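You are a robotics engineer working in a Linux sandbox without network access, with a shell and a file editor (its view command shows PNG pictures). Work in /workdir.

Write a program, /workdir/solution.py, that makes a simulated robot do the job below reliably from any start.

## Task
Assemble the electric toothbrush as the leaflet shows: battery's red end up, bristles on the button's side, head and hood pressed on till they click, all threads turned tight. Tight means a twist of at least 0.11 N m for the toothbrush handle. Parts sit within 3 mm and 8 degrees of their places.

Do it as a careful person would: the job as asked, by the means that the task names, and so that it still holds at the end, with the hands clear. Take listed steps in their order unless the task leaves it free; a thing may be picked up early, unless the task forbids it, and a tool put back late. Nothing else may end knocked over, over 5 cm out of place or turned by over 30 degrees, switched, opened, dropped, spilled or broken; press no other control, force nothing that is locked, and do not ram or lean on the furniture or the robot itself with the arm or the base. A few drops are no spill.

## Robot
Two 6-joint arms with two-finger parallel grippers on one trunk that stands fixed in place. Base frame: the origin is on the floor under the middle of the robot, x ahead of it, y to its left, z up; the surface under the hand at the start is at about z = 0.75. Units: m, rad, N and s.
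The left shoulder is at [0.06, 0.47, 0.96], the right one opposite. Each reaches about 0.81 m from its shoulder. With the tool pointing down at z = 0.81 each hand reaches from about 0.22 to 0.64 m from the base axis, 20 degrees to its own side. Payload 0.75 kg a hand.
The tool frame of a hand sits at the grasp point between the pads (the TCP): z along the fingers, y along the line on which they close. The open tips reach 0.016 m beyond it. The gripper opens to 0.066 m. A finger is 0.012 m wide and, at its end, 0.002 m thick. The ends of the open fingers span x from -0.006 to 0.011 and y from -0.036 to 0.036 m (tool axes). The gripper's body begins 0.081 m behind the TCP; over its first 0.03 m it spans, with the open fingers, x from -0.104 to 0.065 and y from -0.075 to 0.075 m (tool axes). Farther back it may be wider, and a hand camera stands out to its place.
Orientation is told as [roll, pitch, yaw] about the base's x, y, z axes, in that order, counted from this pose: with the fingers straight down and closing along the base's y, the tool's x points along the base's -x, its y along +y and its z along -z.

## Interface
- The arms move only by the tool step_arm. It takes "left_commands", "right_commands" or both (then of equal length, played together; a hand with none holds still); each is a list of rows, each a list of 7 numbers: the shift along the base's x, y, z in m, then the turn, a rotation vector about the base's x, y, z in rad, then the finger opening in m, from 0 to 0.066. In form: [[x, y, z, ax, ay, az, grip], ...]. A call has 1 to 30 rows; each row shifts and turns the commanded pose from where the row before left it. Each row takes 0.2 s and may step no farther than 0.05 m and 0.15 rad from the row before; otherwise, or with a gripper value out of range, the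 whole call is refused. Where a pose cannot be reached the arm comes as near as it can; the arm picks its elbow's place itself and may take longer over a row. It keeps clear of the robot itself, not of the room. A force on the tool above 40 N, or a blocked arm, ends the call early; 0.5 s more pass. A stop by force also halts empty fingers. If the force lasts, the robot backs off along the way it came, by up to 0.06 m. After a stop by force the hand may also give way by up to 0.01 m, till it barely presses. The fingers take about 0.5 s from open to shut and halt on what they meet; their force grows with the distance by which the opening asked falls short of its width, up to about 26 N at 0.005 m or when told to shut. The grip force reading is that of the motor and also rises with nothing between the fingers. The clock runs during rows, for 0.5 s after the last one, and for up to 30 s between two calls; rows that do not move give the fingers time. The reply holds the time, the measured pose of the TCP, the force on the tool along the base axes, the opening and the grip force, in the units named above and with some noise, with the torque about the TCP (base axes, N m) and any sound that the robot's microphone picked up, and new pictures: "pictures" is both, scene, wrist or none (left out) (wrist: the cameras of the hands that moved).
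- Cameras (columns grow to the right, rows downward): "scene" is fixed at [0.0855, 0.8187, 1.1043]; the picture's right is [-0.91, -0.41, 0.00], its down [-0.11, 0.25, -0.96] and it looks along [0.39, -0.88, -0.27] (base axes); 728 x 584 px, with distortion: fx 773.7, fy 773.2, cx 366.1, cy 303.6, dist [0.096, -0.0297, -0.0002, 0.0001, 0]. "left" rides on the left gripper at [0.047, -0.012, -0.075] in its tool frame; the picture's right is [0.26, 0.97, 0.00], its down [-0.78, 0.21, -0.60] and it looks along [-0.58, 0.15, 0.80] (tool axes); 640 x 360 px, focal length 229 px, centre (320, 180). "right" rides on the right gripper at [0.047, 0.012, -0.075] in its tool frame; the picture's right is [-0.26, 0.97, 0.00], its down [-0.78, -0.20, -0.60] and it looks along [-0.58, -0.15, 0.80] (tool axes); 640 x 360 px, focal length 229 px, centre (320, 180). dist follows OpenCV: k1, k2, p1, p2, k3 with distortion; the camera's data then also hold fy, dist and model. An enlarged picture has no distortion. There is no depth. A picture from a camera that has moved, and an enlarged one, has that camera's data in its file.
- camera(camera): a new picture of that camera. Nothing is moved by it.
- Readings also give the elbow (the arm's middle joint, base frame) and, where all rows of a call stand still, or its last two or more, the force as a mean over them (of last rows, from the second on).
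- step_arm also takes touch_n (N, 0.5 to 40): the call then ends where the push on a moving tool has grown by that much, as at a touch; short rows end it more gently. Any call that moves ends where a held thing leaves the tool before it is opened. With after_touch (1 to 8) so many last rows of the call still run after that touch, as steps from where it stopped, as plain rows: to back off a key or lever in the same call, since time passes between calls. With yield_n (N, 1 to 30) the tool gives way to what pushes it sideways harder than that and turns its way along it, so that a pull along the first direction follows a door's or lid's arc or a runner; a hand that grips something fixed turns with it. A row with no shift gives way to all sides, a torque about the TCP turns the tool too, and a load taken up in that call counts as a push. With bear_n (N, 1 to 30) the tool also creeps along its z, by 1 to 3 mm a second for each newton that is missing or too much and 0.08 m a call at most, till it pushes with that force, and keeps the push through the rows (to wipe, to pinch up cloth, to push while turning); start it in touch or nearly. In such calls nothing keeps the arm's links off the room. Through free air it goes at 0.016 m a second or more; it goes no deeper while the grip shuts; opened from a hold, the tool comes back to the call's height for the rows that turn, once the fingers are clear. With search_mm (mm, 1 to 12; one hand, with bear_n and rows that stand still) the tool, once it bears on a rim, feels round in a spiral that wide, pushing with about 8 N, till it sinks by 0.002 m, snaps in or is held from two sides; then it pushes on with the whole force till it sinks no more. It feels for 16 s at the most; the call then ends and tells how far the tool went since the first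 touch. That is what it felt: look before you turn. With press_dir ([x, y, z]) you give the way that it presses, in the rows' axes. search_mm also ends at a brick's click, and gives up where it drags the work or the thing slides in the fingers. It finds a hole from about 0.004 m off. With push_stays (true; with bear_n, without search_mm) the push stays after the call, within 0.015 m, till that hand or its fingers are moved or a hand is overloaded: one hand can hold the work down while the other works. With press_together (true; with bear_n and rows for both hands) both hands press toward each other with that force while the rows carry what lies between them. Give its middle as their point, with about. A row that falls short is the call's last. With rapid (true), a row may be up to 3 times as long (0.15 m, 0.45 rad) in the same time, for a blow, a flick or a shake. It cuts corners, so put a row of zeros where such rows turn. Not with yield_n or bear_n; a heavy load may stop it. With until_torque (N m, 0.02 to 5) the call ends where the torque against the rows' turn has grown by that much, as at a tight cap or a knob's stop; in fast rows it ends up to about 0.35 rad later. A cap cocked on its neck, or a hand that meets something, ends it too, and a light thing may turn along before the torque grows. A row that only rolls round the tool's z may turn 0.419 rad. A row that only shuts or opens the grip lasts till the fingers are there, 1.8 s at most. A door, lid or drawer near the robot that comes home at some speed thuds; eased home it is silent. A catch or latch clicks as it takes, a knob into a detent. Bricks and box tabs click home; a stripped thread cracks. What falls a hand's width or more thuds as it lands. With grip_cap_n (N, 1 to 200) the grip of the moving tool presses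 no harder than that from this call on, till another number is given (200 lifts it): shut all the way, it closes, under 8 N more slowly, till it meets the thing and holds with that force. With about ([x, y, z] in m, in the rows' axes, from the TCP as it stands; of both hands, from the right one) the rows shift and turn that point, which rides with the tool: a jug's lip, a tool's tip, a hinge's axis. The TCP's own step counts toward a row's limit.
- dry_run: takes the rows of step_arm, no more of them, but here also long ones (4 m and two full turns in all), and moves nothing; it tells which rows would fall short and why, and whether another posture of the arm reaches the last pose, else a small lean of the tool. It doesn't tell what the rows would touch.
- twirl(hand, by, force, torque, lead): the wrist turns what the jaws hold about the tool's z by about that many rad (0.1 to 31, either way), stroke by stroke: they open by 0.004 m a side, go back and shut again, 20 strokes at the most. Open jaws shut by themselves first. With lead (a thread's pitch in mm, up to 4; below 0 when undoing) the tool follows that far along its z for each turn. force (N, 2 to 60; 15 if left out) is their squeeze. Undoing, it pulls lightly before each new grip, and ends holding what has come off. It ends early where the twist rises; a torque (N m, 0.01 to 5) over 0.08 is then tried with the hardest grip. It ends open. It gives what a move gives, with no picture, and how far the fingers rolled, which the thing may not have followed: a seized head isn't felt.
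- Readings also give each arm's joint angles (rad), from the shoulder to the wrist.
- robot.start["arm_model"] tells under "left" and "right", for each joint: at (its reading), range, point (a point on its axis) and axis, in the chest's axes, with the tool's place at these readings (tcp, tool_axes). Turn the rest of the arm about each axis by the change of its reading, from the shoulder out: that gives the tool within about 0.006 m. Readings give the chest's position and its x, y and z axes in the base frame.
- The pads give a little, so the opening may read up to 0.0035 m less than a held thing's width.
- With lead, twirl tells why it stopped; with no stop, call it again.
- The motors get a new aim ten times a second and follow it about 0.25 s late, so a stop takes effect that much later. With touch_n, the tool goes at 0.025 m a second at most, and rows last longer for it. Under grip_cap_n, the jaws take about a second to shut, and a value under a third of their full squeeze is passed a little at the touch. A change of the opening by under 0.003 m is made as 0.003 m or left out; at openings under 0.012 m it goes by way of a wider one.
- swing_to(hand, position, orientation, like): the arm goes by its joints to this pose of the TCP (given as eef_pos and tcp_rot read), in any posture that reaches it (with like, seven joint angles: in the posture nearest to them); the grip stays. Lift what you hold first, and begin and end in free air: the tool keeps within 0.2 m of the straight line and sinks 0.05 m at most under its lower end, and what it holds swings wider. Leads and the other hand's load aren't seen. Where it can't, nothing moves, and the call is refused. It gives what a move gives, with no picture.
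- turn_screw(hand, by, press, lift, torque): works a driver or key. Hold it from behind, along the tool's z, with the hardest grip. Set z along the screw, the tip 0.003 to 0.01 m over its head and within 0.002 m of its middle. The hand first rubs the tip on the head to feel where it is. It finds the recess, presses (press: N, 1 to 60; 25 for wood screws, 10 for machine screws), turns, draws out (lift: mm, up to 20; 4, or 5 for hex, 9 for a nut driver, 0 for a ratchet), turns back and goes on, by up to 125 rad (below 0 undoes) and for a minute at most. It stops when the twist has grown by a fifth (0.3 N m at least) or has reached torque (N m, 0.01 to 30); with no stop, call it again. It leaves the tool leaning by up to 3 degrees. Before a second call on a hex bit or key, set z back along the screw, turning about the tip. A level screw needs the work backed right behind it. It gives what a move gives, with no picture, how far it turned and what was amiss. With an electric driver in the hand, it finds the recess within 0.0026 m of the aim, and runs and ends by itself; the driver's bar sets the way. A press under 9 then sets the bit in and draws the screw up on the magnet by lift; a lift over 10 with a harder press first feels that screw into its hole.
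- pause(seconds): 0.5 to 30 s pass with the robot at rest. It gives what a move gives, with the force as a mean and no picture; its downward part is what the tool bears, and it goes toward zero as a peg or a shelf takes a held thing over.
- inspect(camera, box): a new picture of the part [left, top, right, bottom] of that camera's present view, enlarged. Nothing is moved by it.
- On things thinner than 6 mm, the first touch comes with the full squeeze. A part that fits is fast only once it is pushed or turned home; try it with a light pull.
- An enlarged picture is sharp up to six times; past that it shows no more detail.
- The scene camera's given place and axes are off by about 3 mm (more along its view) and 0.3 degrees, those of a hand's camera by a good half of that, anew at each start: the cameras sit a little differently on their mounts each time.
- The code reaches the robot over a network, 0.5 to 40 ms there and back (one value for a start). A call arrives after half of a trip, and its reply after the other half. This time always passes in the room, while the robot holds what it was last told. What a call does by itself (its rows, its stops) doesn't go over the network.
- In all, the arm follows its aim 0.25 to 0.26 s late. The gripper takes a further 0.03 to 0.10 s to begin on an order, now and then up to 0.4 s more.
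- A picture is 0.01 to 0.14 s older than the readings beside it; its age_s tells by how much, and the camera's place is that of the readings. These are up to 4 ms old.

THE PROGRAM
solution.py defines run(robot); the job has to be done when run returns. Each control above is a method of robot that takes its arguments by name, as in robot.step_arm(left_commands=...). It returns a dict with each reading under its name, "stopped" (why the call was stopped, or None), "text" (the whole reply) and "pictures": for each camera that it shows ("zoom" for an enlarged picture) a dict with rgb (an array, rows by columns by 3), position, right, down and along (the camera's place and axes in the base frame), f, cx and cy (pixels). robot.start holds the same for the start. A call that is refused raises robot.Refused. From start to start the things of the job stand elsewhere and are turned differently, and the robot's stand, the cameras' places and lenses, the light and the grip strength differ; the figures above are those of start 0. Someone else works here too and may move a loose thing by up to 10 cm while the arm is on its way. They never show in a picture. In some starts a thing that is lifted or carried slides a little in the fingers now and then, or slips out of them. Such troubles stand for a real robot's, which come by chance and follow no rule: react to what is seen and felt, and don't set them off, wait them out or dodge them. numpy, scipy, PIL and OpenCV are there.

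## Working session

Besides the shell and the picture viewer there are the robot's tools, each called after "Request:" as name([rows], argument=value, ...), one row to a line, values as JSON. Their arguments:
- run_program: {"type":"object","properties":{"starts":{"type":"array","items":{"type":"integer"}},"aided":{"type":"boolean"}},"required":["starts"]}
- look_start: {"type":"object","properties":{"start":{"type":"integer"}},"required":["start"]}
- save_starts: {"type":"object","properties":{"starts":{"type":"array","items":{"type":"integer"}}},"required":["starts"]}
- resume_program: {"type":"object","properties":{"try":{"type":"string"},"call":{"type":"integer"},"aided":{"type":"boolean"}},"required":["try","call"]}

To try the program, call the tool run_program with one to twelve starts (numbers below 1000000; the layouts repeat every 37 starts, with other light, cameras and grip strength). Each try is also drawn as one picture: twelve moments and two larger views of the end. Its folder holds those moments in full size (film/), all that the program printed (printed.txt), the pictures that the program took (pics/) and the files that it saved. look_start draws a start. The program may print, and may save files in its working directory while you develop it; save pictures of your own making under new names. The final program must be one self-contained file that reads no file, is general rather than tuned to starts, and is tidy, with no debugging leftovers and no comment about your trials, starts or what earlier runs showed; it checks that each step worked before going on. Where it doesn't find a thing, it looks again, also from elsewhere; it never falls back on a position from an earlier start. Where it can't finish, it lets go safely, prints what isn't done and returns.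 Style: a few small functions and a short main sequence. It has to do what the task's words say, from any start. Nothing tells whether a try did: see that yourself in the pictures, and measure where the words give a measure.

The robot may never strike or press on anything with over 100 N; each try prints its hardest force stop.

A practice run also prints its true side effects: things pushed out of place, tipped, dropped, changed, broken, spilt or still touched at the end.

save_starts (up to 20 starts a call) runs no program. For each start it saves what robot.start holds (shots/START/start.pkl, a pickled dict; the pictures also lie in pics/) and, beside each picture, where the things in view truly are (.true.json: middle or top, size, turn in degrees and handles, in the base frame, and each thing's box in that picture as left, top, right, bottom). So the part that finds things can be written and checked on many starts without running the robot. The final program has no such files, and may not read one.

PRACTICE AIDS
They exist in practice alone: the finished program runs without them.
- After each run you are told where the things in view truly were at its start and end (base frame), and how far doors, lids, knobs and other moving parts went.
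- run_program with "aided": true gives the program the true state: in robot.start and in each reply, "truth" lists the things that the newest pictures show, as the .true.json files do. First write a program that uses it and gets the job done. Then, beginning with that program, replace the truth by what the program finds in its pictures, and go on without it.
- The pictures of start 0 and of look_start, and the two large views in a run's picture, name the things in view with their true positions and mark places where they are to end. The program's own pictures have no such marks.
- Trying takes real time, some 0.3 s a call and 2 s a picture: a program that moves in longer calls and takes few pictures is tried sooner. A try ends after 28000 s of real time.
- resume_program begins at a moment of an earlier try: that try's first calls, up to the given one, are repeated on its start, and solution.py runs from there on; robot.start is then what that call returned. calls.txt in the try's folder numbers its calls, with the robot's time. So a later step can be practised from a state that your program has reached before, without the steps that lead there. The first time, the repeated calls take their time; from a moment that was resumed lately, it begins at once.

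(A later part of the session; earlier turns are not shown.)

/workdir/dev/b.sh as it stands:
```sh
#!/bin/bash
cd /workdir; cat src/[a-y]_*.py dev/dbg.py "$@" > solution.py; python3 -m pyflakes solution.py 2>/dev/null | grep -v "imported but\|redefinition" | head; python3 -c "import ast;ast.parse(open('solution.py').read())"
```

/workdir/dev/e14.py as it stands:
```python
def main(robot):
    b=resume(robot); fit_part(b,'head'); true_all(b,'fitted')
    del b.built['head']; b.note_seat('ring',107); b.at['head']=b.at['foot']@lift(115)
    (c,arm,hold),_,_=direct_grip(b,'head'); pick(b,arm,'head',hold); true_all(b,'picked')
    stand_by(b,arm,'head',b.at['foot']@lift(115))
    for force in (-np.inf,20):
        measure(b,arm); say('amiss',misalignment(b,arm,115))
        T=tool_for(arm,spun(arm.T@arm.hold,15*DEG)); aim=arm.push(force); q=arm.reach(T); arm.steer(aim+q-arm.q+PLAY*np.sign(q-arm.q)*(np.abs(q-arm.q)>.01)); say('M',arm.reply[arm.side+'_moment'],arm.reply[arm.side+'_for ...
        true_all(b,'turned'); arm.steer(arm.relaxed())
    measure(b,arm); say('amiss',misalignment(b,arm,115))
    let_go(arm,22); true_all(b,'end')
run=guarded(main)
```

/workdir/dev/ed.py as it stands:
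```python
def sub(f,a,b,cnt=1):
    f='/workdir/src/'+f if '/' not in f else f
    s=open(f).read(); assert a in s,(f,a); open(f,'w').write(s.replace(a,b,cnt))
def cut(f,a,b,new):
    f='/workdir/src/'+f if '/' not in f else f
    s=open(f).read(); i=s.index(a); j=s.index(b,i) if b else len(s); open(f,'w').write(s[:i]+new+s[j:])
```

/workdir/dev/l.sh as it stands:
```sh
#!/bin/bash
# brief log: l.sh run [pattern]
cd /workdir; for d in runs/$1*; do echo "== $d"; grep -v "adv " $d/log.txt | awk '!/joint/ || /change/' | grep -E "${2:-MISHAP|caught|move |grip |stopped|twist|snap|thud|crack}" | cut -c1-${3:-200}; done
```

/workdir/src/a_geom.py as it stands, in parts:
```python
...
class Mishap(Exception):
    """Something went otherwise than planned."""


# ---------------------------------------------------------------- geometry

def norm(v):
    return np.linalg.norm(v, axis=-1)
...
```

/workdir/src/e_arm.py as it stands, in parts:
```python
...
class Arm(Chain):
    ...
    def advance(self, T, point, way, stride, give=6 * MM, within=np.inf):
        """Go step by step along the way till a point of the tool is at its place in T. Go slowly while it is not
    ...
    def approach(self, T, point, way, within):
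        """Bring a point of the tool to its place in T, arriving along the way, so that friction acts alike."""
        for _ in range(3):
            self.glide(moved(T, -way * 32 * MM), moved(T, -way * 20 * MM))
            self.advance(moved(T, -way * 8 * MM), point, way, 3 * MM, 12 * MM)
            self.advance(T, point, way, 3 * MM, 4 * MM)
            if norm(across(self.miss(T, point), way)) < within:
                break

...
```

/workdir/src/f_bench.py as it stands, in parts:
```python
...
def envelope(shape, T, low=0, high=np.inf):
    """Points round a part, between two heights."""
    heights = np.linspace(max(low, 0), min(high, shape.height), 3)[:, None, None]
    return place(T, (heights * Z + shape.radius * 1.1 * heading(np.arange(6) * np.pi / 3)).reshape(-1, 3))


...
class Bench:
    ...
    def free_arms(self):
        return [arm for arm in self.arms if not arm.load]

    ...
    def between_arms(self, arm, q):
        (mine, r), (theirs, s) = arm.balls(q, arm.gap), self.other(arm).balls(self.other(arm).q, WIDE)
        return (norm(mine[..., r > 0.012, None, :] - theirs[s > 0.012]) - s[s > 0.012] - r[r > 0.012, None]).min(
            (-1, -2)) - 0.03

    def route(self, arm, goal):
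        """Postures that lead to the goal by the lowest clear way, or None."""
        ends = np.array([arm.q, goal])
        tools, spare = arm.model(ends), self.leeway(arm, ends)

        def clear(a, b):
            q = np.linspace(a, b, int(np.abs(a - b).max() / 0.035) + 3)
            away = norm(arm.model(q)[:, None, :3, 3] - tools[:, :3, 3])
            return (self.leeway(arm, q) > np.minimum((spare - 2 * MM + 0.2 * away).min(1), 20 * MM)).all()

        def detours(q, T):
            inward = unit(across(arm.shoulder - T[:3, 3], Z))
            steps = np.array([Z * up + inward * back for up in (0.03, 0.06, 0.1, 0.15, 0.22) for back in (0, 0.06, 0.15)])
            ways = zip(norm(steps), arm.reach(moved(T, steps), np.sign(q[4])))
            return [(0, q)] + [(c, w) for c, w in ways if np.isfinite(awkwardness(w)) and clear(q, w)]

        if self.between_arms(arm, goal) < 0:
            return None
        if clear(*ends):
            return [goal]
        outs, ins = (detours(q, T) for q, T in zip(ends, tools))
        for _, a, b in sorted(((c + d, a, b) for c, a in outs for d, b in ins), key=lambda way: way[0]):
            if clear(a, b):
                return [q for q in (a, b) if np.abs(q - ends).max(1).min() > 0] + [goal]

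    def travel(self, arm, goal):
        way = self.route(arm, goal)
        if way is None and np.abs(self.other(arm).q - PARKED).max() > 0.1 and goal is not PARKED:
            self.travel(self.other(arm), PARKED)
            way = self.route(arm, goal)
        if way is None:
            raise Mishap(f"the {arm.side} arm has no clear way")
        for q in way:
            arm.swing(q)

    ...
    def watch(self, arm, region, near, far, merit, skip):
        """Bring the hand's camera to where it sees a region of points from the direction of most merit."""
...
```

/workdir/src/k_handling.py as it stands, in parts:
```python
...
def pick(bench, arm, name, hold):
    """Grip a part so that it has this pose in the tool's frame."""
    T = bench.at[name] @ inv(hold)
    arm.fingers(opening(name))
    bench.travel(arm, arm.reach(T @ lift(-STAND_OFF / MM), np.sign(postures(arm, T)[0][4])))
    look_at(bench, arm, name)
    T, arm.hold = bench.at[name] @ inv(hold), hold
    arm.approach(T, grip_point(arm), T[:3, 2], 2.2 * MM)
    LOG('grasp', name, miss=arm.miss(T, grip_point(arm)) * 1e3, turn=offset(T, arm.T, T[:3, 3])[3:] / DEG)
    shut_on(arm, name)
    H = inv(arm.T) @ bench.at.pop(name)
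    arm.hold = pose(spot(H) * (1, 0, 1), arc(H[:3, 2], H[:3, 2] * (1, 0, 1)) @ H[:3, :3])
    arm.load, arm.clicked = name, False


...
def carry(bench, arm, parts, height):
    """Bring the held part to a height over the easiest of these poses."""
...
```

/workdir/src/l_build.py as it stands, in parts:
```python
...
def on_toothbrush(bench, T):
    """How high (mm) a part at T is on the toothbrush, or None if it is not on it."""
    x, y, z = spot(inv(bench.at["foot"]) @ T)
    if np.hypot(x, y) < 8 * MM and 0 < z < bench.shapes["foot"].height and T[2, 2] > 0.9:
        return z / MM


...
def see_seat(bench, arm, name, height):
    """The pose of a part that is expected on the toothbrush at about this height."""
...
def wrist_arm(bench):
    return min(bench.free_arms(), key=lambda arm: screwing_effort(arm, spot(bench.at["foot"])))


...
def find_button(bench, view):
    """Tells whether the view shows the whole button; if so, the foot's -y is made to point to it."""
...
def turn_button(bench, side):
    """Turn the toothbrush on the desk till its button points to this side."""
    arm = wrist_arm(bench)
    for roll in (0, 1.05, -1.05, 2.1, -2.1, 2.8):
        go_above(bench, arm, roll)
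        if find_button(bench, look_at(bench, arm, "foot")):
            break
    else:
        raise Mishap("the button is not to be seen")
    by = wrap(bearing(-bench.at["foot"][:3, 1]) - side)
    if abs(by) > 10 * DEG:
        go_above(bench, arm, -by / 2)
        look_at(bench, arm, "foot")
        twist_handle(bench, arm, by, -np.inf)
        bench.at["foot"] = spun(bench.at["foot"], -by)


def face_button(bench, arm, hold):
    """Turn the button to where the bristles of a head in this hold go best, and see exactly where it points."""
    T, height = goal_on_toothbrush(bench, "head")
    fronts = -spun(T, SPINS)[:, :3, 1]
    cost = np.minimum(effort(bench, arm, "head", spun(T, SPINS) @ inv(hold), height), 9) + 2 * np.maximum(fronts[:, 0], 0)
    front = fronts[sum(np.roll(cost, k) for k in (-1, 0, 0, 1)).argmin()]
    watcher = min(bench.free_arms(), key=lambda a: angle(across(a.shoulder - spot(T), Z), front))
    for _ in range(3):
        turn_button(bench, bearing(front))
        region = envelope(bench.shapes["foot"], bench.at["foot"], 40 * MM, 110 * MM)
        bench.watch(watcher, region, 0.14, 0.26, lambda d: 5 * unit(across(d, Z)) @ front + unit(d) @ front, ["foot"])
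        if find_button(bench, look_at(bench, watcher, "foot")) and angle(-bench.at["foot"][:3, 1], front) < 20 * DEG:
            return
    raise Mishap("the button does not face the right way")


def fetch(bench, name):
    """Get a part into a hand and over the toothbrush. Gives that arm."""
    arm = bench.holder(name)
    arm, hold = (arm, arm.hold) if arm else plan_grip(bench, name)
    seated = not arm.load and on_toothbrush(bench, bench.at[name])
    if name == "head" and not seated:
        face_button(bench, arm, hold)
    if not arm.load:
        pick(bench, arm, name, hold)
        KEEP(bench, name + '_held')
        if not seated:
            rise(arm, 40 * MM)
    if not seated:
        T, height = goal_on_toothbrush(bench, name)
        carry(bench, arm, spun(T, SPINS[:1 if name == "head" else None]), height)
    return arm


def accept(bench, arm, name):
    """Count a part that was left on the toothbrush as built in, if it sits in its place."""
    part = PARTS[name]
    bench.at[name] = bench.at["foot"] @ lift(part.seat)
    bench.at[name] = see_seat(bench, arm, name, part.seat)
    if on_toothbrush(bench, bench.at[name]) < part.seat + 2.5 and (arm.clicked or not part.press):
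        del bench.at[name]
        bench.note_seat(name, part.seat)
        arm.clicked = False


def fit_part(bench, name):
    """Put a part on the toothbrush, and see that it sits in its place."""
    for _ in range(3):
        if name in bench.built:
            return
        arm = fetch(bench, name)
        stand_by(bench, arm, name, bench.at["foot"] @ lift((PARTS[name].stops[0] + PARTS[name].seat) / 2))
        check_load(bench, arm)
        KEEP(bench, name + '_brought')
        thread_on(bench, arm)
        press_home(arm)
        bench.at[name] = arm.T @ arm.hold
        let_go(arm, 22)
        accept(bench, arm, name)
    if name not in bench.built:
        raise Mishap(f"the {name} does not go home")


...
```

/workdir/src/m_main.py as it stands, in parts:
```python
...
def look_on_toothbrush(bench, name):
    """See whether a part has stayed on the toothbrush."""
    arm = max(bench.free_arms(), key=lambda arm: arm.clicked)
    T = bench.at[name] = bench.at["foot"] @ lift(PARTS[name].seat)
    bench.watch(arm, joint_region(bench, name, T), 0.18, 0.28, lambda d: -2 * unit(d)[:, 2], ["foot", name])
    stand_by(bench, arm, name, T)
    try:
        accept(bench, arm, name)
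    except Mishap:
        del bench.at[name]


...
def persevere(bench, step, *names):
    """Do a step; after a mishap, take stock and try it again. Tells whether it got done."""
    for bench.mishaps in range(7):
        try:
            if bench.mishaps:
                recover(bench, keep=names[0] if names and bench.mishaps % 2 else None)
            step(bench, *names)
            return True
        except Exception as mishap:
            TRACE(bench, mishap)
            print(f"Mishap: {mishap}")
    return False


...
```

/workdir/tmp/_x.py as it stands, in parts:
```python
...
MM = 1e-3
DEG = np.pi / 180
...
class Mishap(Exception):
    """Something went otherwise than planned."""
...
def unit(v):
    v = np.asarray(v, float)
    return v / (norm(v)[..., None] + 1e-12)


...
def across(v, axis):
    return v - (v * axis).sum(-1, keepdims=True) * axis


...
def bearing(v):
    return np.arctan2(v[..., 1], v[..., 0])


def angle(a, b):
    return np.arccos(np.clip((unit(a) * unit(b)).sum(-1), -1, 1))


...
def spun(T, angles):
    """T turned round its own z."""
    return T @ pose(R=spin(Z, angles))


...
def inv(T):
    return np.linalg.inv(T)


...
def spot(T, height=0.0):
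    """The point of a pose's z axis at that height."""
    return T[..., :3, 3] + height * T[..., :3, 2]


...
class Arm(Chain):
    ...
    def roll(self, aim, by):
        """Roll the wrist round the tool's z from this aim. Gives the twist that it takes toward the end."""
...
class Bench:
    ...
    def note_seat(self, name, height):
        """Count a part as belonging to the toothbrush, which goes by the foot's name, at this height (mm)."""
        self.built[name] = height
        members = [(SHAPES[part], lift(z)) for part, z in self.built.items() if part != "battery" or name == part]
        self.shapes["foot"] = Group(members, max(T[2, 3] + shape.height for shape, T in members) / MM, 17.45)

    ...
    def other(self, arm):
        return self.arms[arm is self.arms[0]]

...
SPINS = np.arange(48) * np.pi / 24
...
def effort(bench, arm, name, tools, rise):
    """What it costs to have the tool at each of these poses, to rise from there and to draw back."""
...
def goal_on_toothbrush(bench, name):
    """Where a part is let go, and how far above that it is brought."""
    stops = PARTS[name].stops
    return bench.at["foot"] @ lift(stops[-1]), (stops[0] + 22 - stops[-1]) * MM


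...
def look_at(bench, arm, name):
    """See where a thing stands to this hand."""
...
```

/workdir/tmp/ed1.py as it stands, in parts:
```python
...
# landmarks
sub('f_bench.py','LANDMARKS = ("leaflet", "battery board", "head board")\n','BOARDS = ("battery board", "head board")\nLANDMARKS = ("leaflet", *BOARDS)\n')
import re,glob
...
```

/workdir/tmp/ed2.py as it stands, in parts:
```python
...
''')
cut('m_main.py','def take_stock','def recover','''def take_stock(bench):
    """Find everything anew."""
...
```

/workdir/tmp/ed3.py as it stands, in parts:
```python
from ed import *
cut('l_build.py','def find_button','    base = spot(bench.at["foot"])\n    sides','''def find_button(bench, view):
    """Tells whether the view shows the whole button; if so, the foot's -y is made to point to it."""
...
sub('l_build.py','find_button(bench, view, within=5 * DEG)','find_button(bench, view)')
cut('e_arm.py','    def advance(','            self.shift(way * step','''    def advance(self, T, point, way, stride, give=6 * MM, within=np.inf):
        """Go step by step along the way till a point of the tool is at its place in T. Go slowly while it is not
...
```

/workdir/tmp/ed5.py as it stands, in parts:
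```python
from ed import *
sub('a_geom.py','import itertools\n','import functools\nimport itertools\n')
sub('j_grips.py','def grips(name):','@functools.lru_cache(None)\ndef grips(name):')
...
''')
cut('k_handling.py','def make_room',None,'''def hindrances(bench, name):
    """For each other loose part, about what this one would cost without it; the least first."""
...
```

```bash
cd /workdir; cat > tmp/ed7.py <<'EOF'
from ed import *
sub('f_bench.py','''        if self.between_arms(arm, goal) < 0:
''','''        if not self.between_arms(arm, goal) >= 0:
''')
sub('f_bench.py','''        way = self.route(arm, goal)
        if way is None and np''','''        if np.isnan(goal).any():
            raise Mishap(f"the {arm.side} arm does not reach there")
        way = self.route(arm, goal)
        if way is None and np''')
sub('f_bench.py','if not self.between_arms(arm, goal) >= 0:','if self.between_arms(arm, goal) < 0:')
cut('l_build.py','def face_button','def fetch','''def see_button(bench, front):
    """Look at the toothbrush from this side to see exactly where its button points. Tells whether it points there."""
    arm = min(bench.free_arms(), key=lambda arm: angle(across(arm.shoulder - spot(bench.at["foot"]), Z), front))
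    region = envelope(bench.shapes["foot"], bench.at["foot"], 40 * MM, 110 * MM)
    bench.watch(arm, region, 0.14, 0.26, lambda d: 5 * unit(across(d, Z)) @ front + unit(d) @ front, ["foot"])
    return find_button(bench, look_at(bench, arm, "foot")) and angle(-bench.at["foot"][:3, 1], front) < 20 * DEG


def face_button(bench, arm, hold):
    """Turn the button to where the bristles of a head in this hold go best; with the head in hand, only check it."""
    T, height = goal_on_toothbrush(bench, "head")
    fronts = -spun(T, SPINS)[:, :3, 1]
    cost = np.minimum(effort(bench, arm, "head", spun(T, SPINS) @ inv(hold), height), 9) + 2 * np.maximum(fronts[:, 0], 0)
    front = fronts[0 if arm.load else sum(np.roll(cost, k) for k in (-1, 0, 0, 1)).argmin()]
    for _ in range(3):
        if not arm.load:
            turn_button(bench, bearing(front))
        if see_button(bench, front):
            return
    raise Mishap("the button does not face the right way")


''')
EOF
PYTHONPATH=dev python3 tmp/ed7.py; dev/b.sh dev/e14.py
```

```text
(no output)
```

Request:
resume_program(try="042_start48", call=439, aided=true)

```text
start 48: the program ran to its end; ended at 609 s after 101 calls; force stops 0; side effects: none; picture: runs/045_start48/film.png
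truly, at the start (base frame, m): toothbrush foot middle [0.549, 0.203, 0.768], turned -86.0 degrees; toothbrush battery middle [0.489, 0.377, 0.783], turned -85.0 degrees; colour ring middle [0.476, 0.092, 0.77], turned -75.0 degrees; toothbrush handle middle [0.517, 0.31, 0.771], turned -172.0 degrees; brush head middle [0.491, 0.034, 0.79], turned -75.0 degrees; toothbrush hood middle [0.494, -0.056, 0.77], turned 30.0 degrees; brush head board middle [0.491, 0.034, 0.762], turned -75.0 degrees; battery board middle [0.501, 0.347, 0.767], turned -98.0 degrees; toothbrush leaflet middle [0.695, 0.172, 0.883], turned -87.0 degrees; right desk drawer middle [0.54, 0.197, 0.649], slid to 0.0 (shut 0.0, open 0.35)
truly, at the end (base frame, m): toothbrush foot middle [0.452, 0.186, 0.768], turned -47.0 degrees; colour ring middle [0.452, 0.186, 0.861], turned 138.0 degrees; toothbrush handle middle [0.452, 0.186, 0.828], turned -94.0 degrees; brush head middle [0.451, 0.186, 0.897], turned -90.0 degrees; toothbrush hood middle [0.493, -0.055, 0.77], turned 30.0 degrees; brush head board middle [0.49, 0.035, 0.762], turned -75.0 degrees; battery board middle [0.499, 0.347, 0.767], turned -100.0 degrees; toothbrush leaflet middle [0.695, 0.172, 0.883], turned -87.0 degrees; right desk drawer middle [0.54, 0.197, 0.649], slid to 0.0 (shut 0.0, open 0.35)
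truly, parts that move: right desk drawer slides from 0 (shut) to 350 (open) mm: 0 at the start, 0 to 0 on the way, 0 at the end
from 042_start48/keep_head_brought.pkl 0.042
```

```bash
cd /workdir; cat runs/045_start48/log.txt | awk '!/joint/ || /change/' | sed 's/change=[^ ]* //; s/foot\[[^ ]* ring[^ ]* //; s/hood\[.*//' | cut -c1-170
```

```text
0 sight foot [0.62]
- button  count=545.0 width=46.0 at=-201.4 off=-31.2
1 load head 0.68 change=[1.7,-1.8,1.1,1.5,-2.3,0.8]
   [head_brought @449 t=3 174MB]
- respin  [0.59, 0.52] by=0.0
3 joint head [0.59, 0.63] off=[1.3,-1.1,164.1] tilt=[-2.8,-1.7] spin=0.39
- button  count=0.0 width=0.0 at=0.0 off=-157.3
- button  count=245.0 width=20.0 at=-187.0 off=-53.0
   adv 7.9/1.3 4.9/0.3 2.9/0.4 -0.3/0.3
   adv 4.6/0.4 1.6/0.3 0.4/0.7
- respin  [0.66, 0.56] by=0.0
5 joint head [0.65, 0.63] off=[0.7,-0.3,140.4] tilt=[0.44,-0.14] spin=0.32
- button  count=528.0 width=44.0 at=159.2 off=5.7
   adv 12.2/0.9 10.3/0.6 7.6/0.3 5.4/1.0 2.6/0.3 1.8/1.0 0.4/0.9
- respin  [0.64, 0.56] by=0.0
7 joint head [0.64, 0.63] off=[0.2,-0.3,125.4] tilt=[-0.24,0.35] spin=0.31
- button  count=526.0 width=43.0 at=159.4 off=5.7
- press head f=6.0 tip=122.8 F=[4.2,-2.4,3.9] gap=10.8 side=[-1.7,1.2]
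- press head f=6.0 tip=121.6 F=[1.7,-1.1,4.8] gap=10.8 side=[-2.4,1.9]
- press head f=6.0 tip=121.5 F=[2.5,-1.3,4.7] gap=10.8 side=[-2.2,1.7]
- press head f=9.0 tip=120.7 F=[1.0,-0.8,7.4] gap=10.8 side=[-2.2,2.1]
- press head f=12.0 tip=119.5 F=[3.6,-0.7,11.6] gap=10.8 side=[-2.4,1.9]
- press head f=12.0 tip=119.0 F=[3.2,-3.5,12.7] gap=10.8 side=[-2.2,1.8]
   !477 step_arm {'heard': 'snap'}
- press head f=15.0 tip=114.4 F=[2.7,-3.0,11.4] gap=10.8 side=[-3.3,2.3]
- respin  [0.66, 0.55] by=0.0
9 joint head [0.65, 0.65] off=[-0.1,-0.0,114.7] tilt=[0.94,0.13] spin=1.7
- button  count=528.0 width=44.0 at=159.0 off=9.0
   TRUTH fitted handle[453,188,828]y-111t0 head[453,189,897]y-109t1 
- respin  [0.66, 0.49] by=0.0
10 sight head [0.66]
   adv 14.6/6.4 9.4/1.3 8.6/0.9 5.7/0.4 2.6/0.3 -0.0/0.7
   adv 5.1/1.1 1.4/1.6 -2.0/3.1
   adv 14.6/5.3 10.9/2.1 9.4/1.1 6.0/0.9 3.3/0.5 -1.1/1.4
   adv 4.0/1.2 0.4/2.7
   adv 14.2/5.0 10.7/1.9 8.6/1.9 6.4/0.6 3.1/0.5 -0.3/2.0
   adv 3.9/3.0 -0.5/2.6
- grasp head miss=[1.9,-1.3,1.4] turn=[0.34,0.48,-0.02]
- gap head gap=11.5 force=23.1
   TRUTH picked handle[454,188,828]y-111t0 head[454,189,897]y-109t1 
- respin  [0.66, 0.56] by=0.0
12 joint head [0.64, 0.62] off=[0.1,0.1,114.7] tilt=[0.63,0.07] spin=1.4
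- button  count=532.0 width=45.0 at=158.6 off=-13.5
   amiss (np.float64(0.14561352782774192), np.float64(1.4499151035690079))
   M [-0.25, -0.16, -0.08] [-8.2, 7.4, -1.1]
   TRUTH turned handle[456,187,832]y-96t0 head[455,188,900]y-94t1 
- respin  [0.59, 0.48] by=0.0
14 joint head [0.59, 0.59] off=[-0.4,0.2,116.0] tilt=[0.64,0.52] spin=17.4
- button  count=538.0 width=45.0 at=-187.1 off=-13.7
   amiss (np.float64(0.49067418428957793), np.float64(2.3131844418392324))
   M [-0.46, -0.08, -0.11] [-4.4, 2.9, 15.8]
   TRUTH turned handle[452,187,828]y-94t0 head[451,187,897]y-91t1 
- respin  [0.47, 0.37] by=0.0
16 joint head [0.54, 0.62] off=[-0.1,0.6,111.3] tilt=[1.6,0.5] spin=12.4
- button  count=535.0 width=45.0 at=-183.7 off=-26.2
   amiss (np.float64(0.5566397789992938), np.float64(6.566634910698778))
   TRUTH end handle[452,186,828]y-94t0 head[451,186,897]y-90t0 
```

```bash
cd /workdir; cat > tmp/ed8.py <<'EOF'
from ed import *
sub('a_geom.py','''    """Something went otherwise than planned."""
''','''    """Something went otherwise than planned."""


class Defeat(Exception):
    """Something went wrong that trying again does not put right."""
''')
sub('e_arm.py','self.advance(T, point, way, 3 * MM, 4 * MM)','self.advance(T, point, way, 2.5 * MM, 5 * MM, 0.7 * within)')
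sub('k_handling.py','    arm.load, arm.clicked = name, False\n','    arm.load = name\n')
sub('l_build.py','''        carry(bench, arm, spun(T, SPINS[:1 if name == "head" else None]), height)
''','''        carry(bench, arm, spun(T, SPINS[:1 if name == "head" else None]), height)
        arm.clicked = bench.other(arm).clicked = False
''')
cut('l_build.py','    bench.at[name] = see_seat(bench, arm, name, part.seat)','def fit_part','''    T = bench.at[name] = see_seat(bench, arm, name, part.seat)
    if on_toothbrush(bench, T) < part.seat + 2.5 and (arm.clicked or bench.other(arm).clicked or not part.press):
        del bench.at[name]
        bench.note_seat(name, part.seat)
        if name == "head" and angle(T[:3, 1], bench.at["foot"][:3, 1]) > 9 * DEG:
            raise Defeat("the head has clicked in with its bristles beside the button")


''')
sub('m_main.py','    arm = max(bench.free_arms(), key=lambda arm: arm.clicked)\n','    arm = wrist_arm(bench)\n')
sub('m_main.py','''        except Exception as mishap:
''','''        except Defeat as defeat:
            print(f"Giving up: {defeat}")
            break
        except Exception as mishap:
''')
EOF
PYTHONPATH=dev python3 tmp/ed8.py; dev/b.sh dev/f1.py
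```

```text
(no output)
```

Request:
run_program(starts=[76,77,78,80], aided=true)

```text
start 76: the program ran to its end; ended at 169 s after 85 calls; force stops 0; side effects: none; picture: runs/046_start76/film.png
truly, at the start (base frame, m): toothbrush foot middle [0.48, 0.128, 0.768], turned -75.0 degrees; toothbrush battery middle [0.448, 0.239, 0.783], turned -152.0 degrees; colour ring middle [0.427, -0.014, 0.77], turned -74.0 degrees; toothbrush handle middle [0.538, 0.239, 0.763], turned -18.0 degrees; brush head middle [0.444, -0.072, 0.79], turned -74.0 degrees; toothbrush hood middle [0.434, -0.129, 0.77], turned 151.0 degrees; battery board middle [0.464, 0.293, 0.767], turned -95.0 degrees; toothbrush leaflet middle [0.656, 0.116, 0.883], turned -91.0 degrees; brush head board middle [0.444, -0.072, 0.762], turned -74.0 degrees; right desk drawer middle [0.49, 0.147, 0.649], slid to 0.0 (shut 0.0, open 0.35)
truly, at the end (base frame, m): toothbrush foot middle [0.48, 0.128, 0.768], turned -75.0 degrees; toothbrush battery middle [0.448, 0.239, 0.783], turned -152.0 degrees; colour ring middle [0.427, -0.014, 0.77], turned -74.0 degrees; toothbrush handle middle [0.538, 0.239, 0.763], turned -18.0 degrees; brush head middle [0.444, -0.072, 0.79], turned -74.0 degrees; toothbrush hood middle [0.434, -0.129, 0.77], turned 151.0 degrees; brush head board middle [0.444, -0.072, 0.762], turned -74.0 degrees; right desk drawer middle [0.49, 0.147, 0.649], slid to 0.0 (shut 0.0, open 0.35); toothbrush leaflet middle [0.656, 0.116, 0.883], turned -91.0 degrees; battery board middle [0.464, 0.293, 0.767], turned -95.0 degrees
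truly, parts that move: right desk drawer slides from 0 (shut) to 350 (open) mm: 0 at the start, 0 to 0 on the way, 0 at the end; left desk drawer slides from 0 (shut) to 350 (open) mm: 0 at the start, 0 to 0 on the way, 0 at the end; sprayer button slides from 0 (shut) to 4 (open) mm: -0 at the start, -0 to -0 on the way, -0 at the end
0@0 Mishap: can't multiply sequence by non-int of type 'numpy.bool'
EXC SystemError('enough') [('run', 2099), ('<lambda>', 2170), ('steps', 2165), ('persevere', 2023), ('TRACE', 2157)]

start 77: the program ran to its end; ended at 171 s after 85 calls; force stops 0; side effects: none; picture: runs/046_start77/film.png
truly, at the start (base frame, m): toothbrush foot middle [0.426, 0.099, 0.768], turned -104.0 degrees; toothbrush battery middle [0.436, 0.272, 0.783], turned 30.0 degrees; colour ring middle [0.402, 0.02, 0.77], turned -89.0 degrees; toothbrush handle middle [0.475, 0.217, 0.763], turned -101.0 degrees; brush head middle [0.403, -0.04, 0.79], turned -89.0 degrees; toothbrush hood middle [0.417, -0.167, 0.762], turned 175.0 degrees; battery board middle [0.388, 0.245, 0.767], turned -108.0 degrees; brush head board middle [0.403, -0.04, 0.762], turned -89.0 degrees; toothbrush leaflet middle [0.613, 0.075, 0.883], turned -90.0 degrees; right desk drawer middle [0.44, 0.097, 0.649], slid to 0.0 (shut 0.0, open 0.35)
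truly, at the end (base frame, m): toothbrush foot middle [0.426, 0.099, 0.768], turned -104.0 degrees; toothbrush battery middle [0.436, 0.272, 0.783], turned 30.0 degrees; colour ring middle [0.402, 0.02, 0.77], turned -89.0 degrees; toothbrush handle middle [0.475, 0.217, 0.763], turned -101.0 degrees; brush head middle [0.403, -0.04, 0.79], turned -89.0 degrees; toothbrush hood middle [0.417, -0.167, 0.762], turned 175.0 degrees; battery board middle [0.388, 0.245, 0.767], turned -108.0 degrees; brush head board middle [0.403, -0.04, 0.762], turned -89.0 degrees; right desk drawer middle [0.44, 0.097, 0.649], slid to 0.0 (shut 0.0, open 0.35); toothbrush leaflet middle [0.613, 0.075, 0.883], turned -90.0 degrees; pointed cap middle [0.777, 0.035, 0.841], turned -90.0 degrees; saline bottle middle [0.777, 0.035, 0.787], turned -90.0 degrees
truly, parts that move: right desk drawer slides from 0 (shut) to 350 (open) mm: 0 at the start, 0 to 0 on the way, 0 at the end; left desk drawer slides from 0 (shut) to 350 (open) mm: 0 at the start, 0 to 0 on the way, 0 at the end; laptop lid turns from 0 (shut) to 135 (open) degrees: -0 at the start, -0 to -0 on the way, -0 at the end
0@0 Mishap: can't multiply sequence by non-int of type 'numpy.bool'
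EXC SystemError('enough') [('run', 2099), ('<lambda>', 2170), ('steps', 2165), ('persevere', 2023), ('TRACE', 2157)]

start 78: the program ran to its end; ended at 169 s after 124 calls; force stops 6, the hardest at 60 N; side effects: none; picture: runs/046_start78/film.png
truly, at the start (base frame, m): toothbrush foot middle [0.5, 0.147, 0.768], turned -79.0 degrees; toothbrush battery middle [0.448, 0.22, 0.775], turned -171.0 degrees; colour ring middle [0.489, -0.011, 0.77], turned -102.0 degrees; toothbrush handle middle [0.444, 0.366, 0.771], turned -78.0 degrees; brush head middle [0.476, -0.07, 0.79], turned -102.0 degrees; toothbrush hood middle [0.59, -0.175, 0.762], turned -43.0 degrees; battery board middle [0.47, 0.3, 0.767], turned -90.0 degrees; toothbrush leaflet middle [0.665, 0.14, 0.883], turned -90.0 degrees
truly, at the end (base frame, m): toothbrush foot middle [0.5, 0.147, 0.768], turned -79.0 degrees; toothbrush battery middle [0.448, 0.22, 0.775], turned -171.0 degrees; colour ring middle [0.489, -0.011, 0.77], turned -102.0 degrees; toothbrush handle middle [0.444, 0.366, 0.771], turned -78.0 degrees; brush head middle [0.476, -0.07, 0.79], turned -102.0 degrees; toothbrush hood middle [0.59, -0.175, 0.762], turned -43.0 degrees; battery board middle [0.47, 0.3, 0.767], turned -90.0 degrees
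truly, parts that move: right desk drawer slides from 0 (shut) to 350 (open) mm: 0 at the start, 0 to 0 on the way, 0 at the end; left desk drawer slides from 0 (shut) to 350 (open) mm: 0 at the start, 0 to 0 on the way, 0 at the end
0@0 Mishap: the right arm found no place to look from
Mishap: the right arm found no place to look from
Mishap: the right arm found no place to look from
Mishap: the right arm found no place to look from
EXC SystemError('enough') [('run', 2099), ('<lambda>', 2170), ('steps', 2165), ('persevere', 2023), ('TRACE', 2157)]

start 80: the program ran to its end; ended at 169 s after 84 calls; force stops 0; side effects: none; picture: runs/046_start80/film.png
truly, at the start (base frame, m): toothbrush foot middle [0.416, 0.066, 0.768], turned -87.0 degrees; toothbrush battery middle [0.42, 0.248, 0.775], turned 124.0 degrees; colour ring middle [0.38, -0.049, 0.77], turned -111.0 degrees; toothbrush handle middle [0.324, 0.226, 0.771], turned -83.0 degrees; brush head middle [0.358, -0.105, 0.79], turned -111.0 degrees; toothbrush hood middle [0.36, -0.164, 0.77], turned 152.0 degrees; brush head board middle [0.359, -0.105, 0.762], turned -111.0 degrees; battery board middle [0.359, 0.259, 0.767], turned -93.0 degrees; toothbrush leaflet middle [0.553, 0.02, 0.883], turned -91.0 degrees
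truly, at the end (base frame, m): toothbrush foot middle [0.416, 0.066, 0.768], turned -87.0 degrees; toothbrush battery middle [0.42, 0.248, 0.775], turned 124.0 degrees; colour ring middle [0.38, -0.049, 0.77], turned -111.0 degrees; toothbrush handle middle [0.324, 0.226, 0.771], turned -83.0 degrees; brush head middle [0.358, -0.105, 0.79], turned -111.0 degrees; toothbrush hood middle [0.36, -0.164, 0.77], turned 152.0 degrees; brush head board middle [0.359, -0.105, 0.762], turned -111.0 degrees; toothbrush leaflet middle [0.553, 0.02, 0.883], turned -91.0 degrees; battery board middle [0.359, 0.259, 0.767], turned -93.0 degrees; round cap middle [0.734, 0.0, 0.829], turned -82.0 degrees; cooling lotion bottle middle [0.734, 0.0, 0.788], turned -82.0 degrees; pointed cap middle [0.727, 0.035, 0.841], turned -90.0 degrees; saline bottle middle [0.727, 0.035, 0.787], turned -90.0 degrees
truly, parts that move: right desk drawer slides from 0 (shut) to 350 (open) mm: 0 at the start, 0 to 0 on the way, 0 at the end; sprayer button slides from 0 (shut) to 4 (open) mm: -0 at the start, -0 to -0 on the way, -0 at the end
0@0 Mishap: can't multiply sequence by non-int of type 'numpy.bool'
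EXC SystemError('enough') [('run', 2099), ('<lambda>', 2170), ('steps', 2165), ('persevere', 2023), ('TRACE', 2157)]
```

```bash
cd /workdir; dev/l.sh 046 "MISHAP|caught|move |grip |stopped|twist|thud|crack" 190
```

```text
== runs/046_start76
   MISHAP @42 TypeError("can't multiply sequence by non-int of type 'numpy.bool'") take_stock:1998 search:1331 examine:1319
   MISHAP @84 TypeError("can't multiply sequence by non-int of type 'numpy.bool'") recover:2005 take_stock:1998 search:1331 examine:1319
== runs/046_start77
   MISHAP @42 TypeError("can't multiply sequence by non-int of type 'numpy.bool'") take_stock:1998 search:1331 examine:1319
   MISHAP @84 TypeError("can't multiply sequence by non-int of type 'numpy.bool'") recover:2005 take_stock:1998 search:1331 examine:1319
== runs/046_start78
   !24 swing_to {'stopped': 'stopped (right hand): the force on the tool passed its limit at 40 N (the readings are from after the stop); the commanded pose is now the measured one', 'stoppe
   !25 swing_to {'stopped': 'stopped (right hand): the arm was blocked (hand on something outside); the commanded pose is now the measured one', 'stopped (right hand)': 'the arm was blocked 
   !26 swing_to {'stopped': 'stopped (right hand): the force on the tool passed its limit at 40 N (the readings are from after the stop); the commanded pose is now the measured one', 'stoppe
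   MISHAP @26 Mishap('the right arm found no place to look from') take_stock:1985 survey:1236 scan:1185 travel_to_any:985
   !47 swing_to {'stopped': 'stopped (right hand): the force on the tool passed its limit at 60 N (the readings are from after the stop); the commanded pose is now the measured one', 'stoppe
   !48 swing_to {'stopped': 'stopped (right hand): the arm was blocked (hand on something outside); the commanded pose is now the measured one', 'stopped (right hand)': 'the arm was blocked 
   !49 swing_to {'stopped': 'stopped (right hand): the force on the tool passed its limit at 40 N (the readings are from after the stop); the commanded pose is now the measured one', 'stoppe
   MISHAP @49 Mishap('the right arm found no place to look from') recover:2005 take_stock:1985 survey:1236 scan:1185 travel_to_any:985
   !74 swing_to {'stopped': 'stopped (right hand): the force on the tool passed its limit at 40 N (the readings are from after the stop); the commanded pose is now the measured one', 'stoppe
   !75 swing_to {'stopped': 'stopped (right hand): the arm was blocked (forearm on something outside); the commanded pose is now the measured one', 'hardest press of base, trunk or arm so fa
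   !76 swing_to {'stopped': 'stopped (right hand): the force on the tool passed its limit at 42 N (the readings are from after the stop); the commanded pose is now the measured one', 'hardes
   MISHAP @76 Mishap('the right arm found no place to look from') recover:2005 take_stock:1985 survey:1236 scan:1185 travel_to_any:985
   !97 swing_to {'stopped': 'stopped (right hand): the arm was blocked; the commanded pose is now the measured one', 'hardest press of base, trunk or arm so far': '45 N', 'stopped (right han
   !98 swing_to {'stopped': 'stopped (right hand): the arm was blocked (forearm on something outside); the commanded pose is now the measured one', 'hardest press of base, trunk or arm so fa
   !99 swing_to {'stopped': 'stopped (right hand): the arm was blocked (forearm on something outside); the commanded pose is now the measured one', 'hardest press of base, trunk or arm so fa
   MISHAP @99 Mishap('the right arm found no place to look from') recover:2005 take_stock:1985 survey:1236 scan:1185 travel_to_any:985
   !121 swing_to {'stopped': 'stopped (right hand): the arm was blocked (hand on something outside); the commanded pose is now the measured one', 'hardest press of base, trunk or arm so far'
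   !122 swing_to {'stopped': 'stopped (right hand): the arm was blocked (hand on something outside); the commanded pose is now the measured one', 'hardest press of base, trunk or arm so far'
   !123 swing_to {'stopped': 'stopped (right hand): the arm was blocked; the commanded pose is now the measured one', 'hardest press of base, trunk or arm so far': '95 N', 'stopped (right ha
   MISHAP @123 Mishap('the right arm found no place to look from') recover:2005 take_stock:1985 survey:1236 scan:1185 travel_to_any:985
== runs/046_start80
   MISHAP @43 TypeError("can't multiply sequence by non-int of type 'numpy.bool'") take_stock:1998 search:1331 examine:1319
   MISHAP @83 TypeError("can't multiply sequence by non-int of type 'numpy.bool'") recover:2005 take_stock:1998 search:1331 examine:1319
```

```bash
cd /workdir && ls && ls src dev && wc -l src/* && cat dev/b.sh dev/f1.py dev/l.sh dev/show.sh
```

```text
dev
old
pics
runs
shots
solution.py
src
start0
tmp
dev:
b.sh
dbg.py
e1.py
e10.py
e11.py
e12.py
e13.py
e14.py
e2.py
e3.py
e4.py
e5.py
e6.py
e7.py
e8.py
e9.py
ed.py
f1.py
f2.py
l.sh
m2.py
m3.py
m4.py
m5.py
meas.py
p.sh
show.sh
t.py
t1.py
t10.py
t11.py
t12.py
t13.py
t2.py
t3.py
t4.py
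t5.py
t6.py
t7.py
t8.py
t9.py
x.sh

src:
a_geom.py
b_shapes.py
c_vision.py
d_kin.py
e_arm.py
f_bench.py
g_find.py
h_survey.py
i_parts.py
j_grips.py
k_handling.py
l_build.py
m_main.py
  124 src/a_geom.py
  147 src/b_shapes.py
  215 src/c_vision.py
   53 src/d_kin.py
  268 src/e_arm.py
  213 src/f_bench.py
  135 src/g_find.py
   95 src/h_survey.py
   86 src/i_parts.py
  151 src/j_grips.py
  170 src/k_handling.py
  294 src/l_build.py
   88 src/m_main.py
 2039 total
#!/bin/bash
cd /workdir; cat src/[a-y]_*.py dev/dbg.py "$@" > solution.py; python3 -m pyflakes solution.py 2>/dev/null | grep -v "imported but\|redefinition" | head; python3 -c "import ast;ast.parse(open('solution.py').read())"
run=guarded(lambda robot: steps(Bench(robot)))
#!/bin/bash
# brief log: l.sh run [pattern]
cd /workdir; for d in runs/$1*; do echo "== $d"; grep -v "adv " $d/log.txt | awk '!/joint/ || /change/' | grep -E "${2:-MISHAP|caught|move |grip |stopped|twist|snap|thud|crack}" | cut -c1-${3:-200}; done
#!/bin/bash
# show.sh run cols n1 n2 ... : tile logged views
cd /workdir; python3 - "$@" <<'EOF2'
import sys,cv2,glob,numpy as np
run=glob.glob('runs/'+sys.argv[1]+'*')[0]; cols=int(sys.argv[2]); ns=[int(a) for a in sys.argv[3:]]
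fs=[f'{run}/v{n:03d}.jpg' for n in ns] if ns else sorted(glob.glob(run+'/v*.jpg'))
W=min(1500//cols,728); ims=[cv2.imread(f) for f in fs]; ims=[cv2.resize(i,(W,W*9//16),interpolation=cv2.INTER_AREA) for i in ims]; ims+=[ims[0]*0]*(-len(ims)%cols)
cv2.imwrite('tmp/a.png',np.vstack([np.hstack(ims[i:i+cols]) for i in range(0,len(ims),cols)]))
EOF2
```

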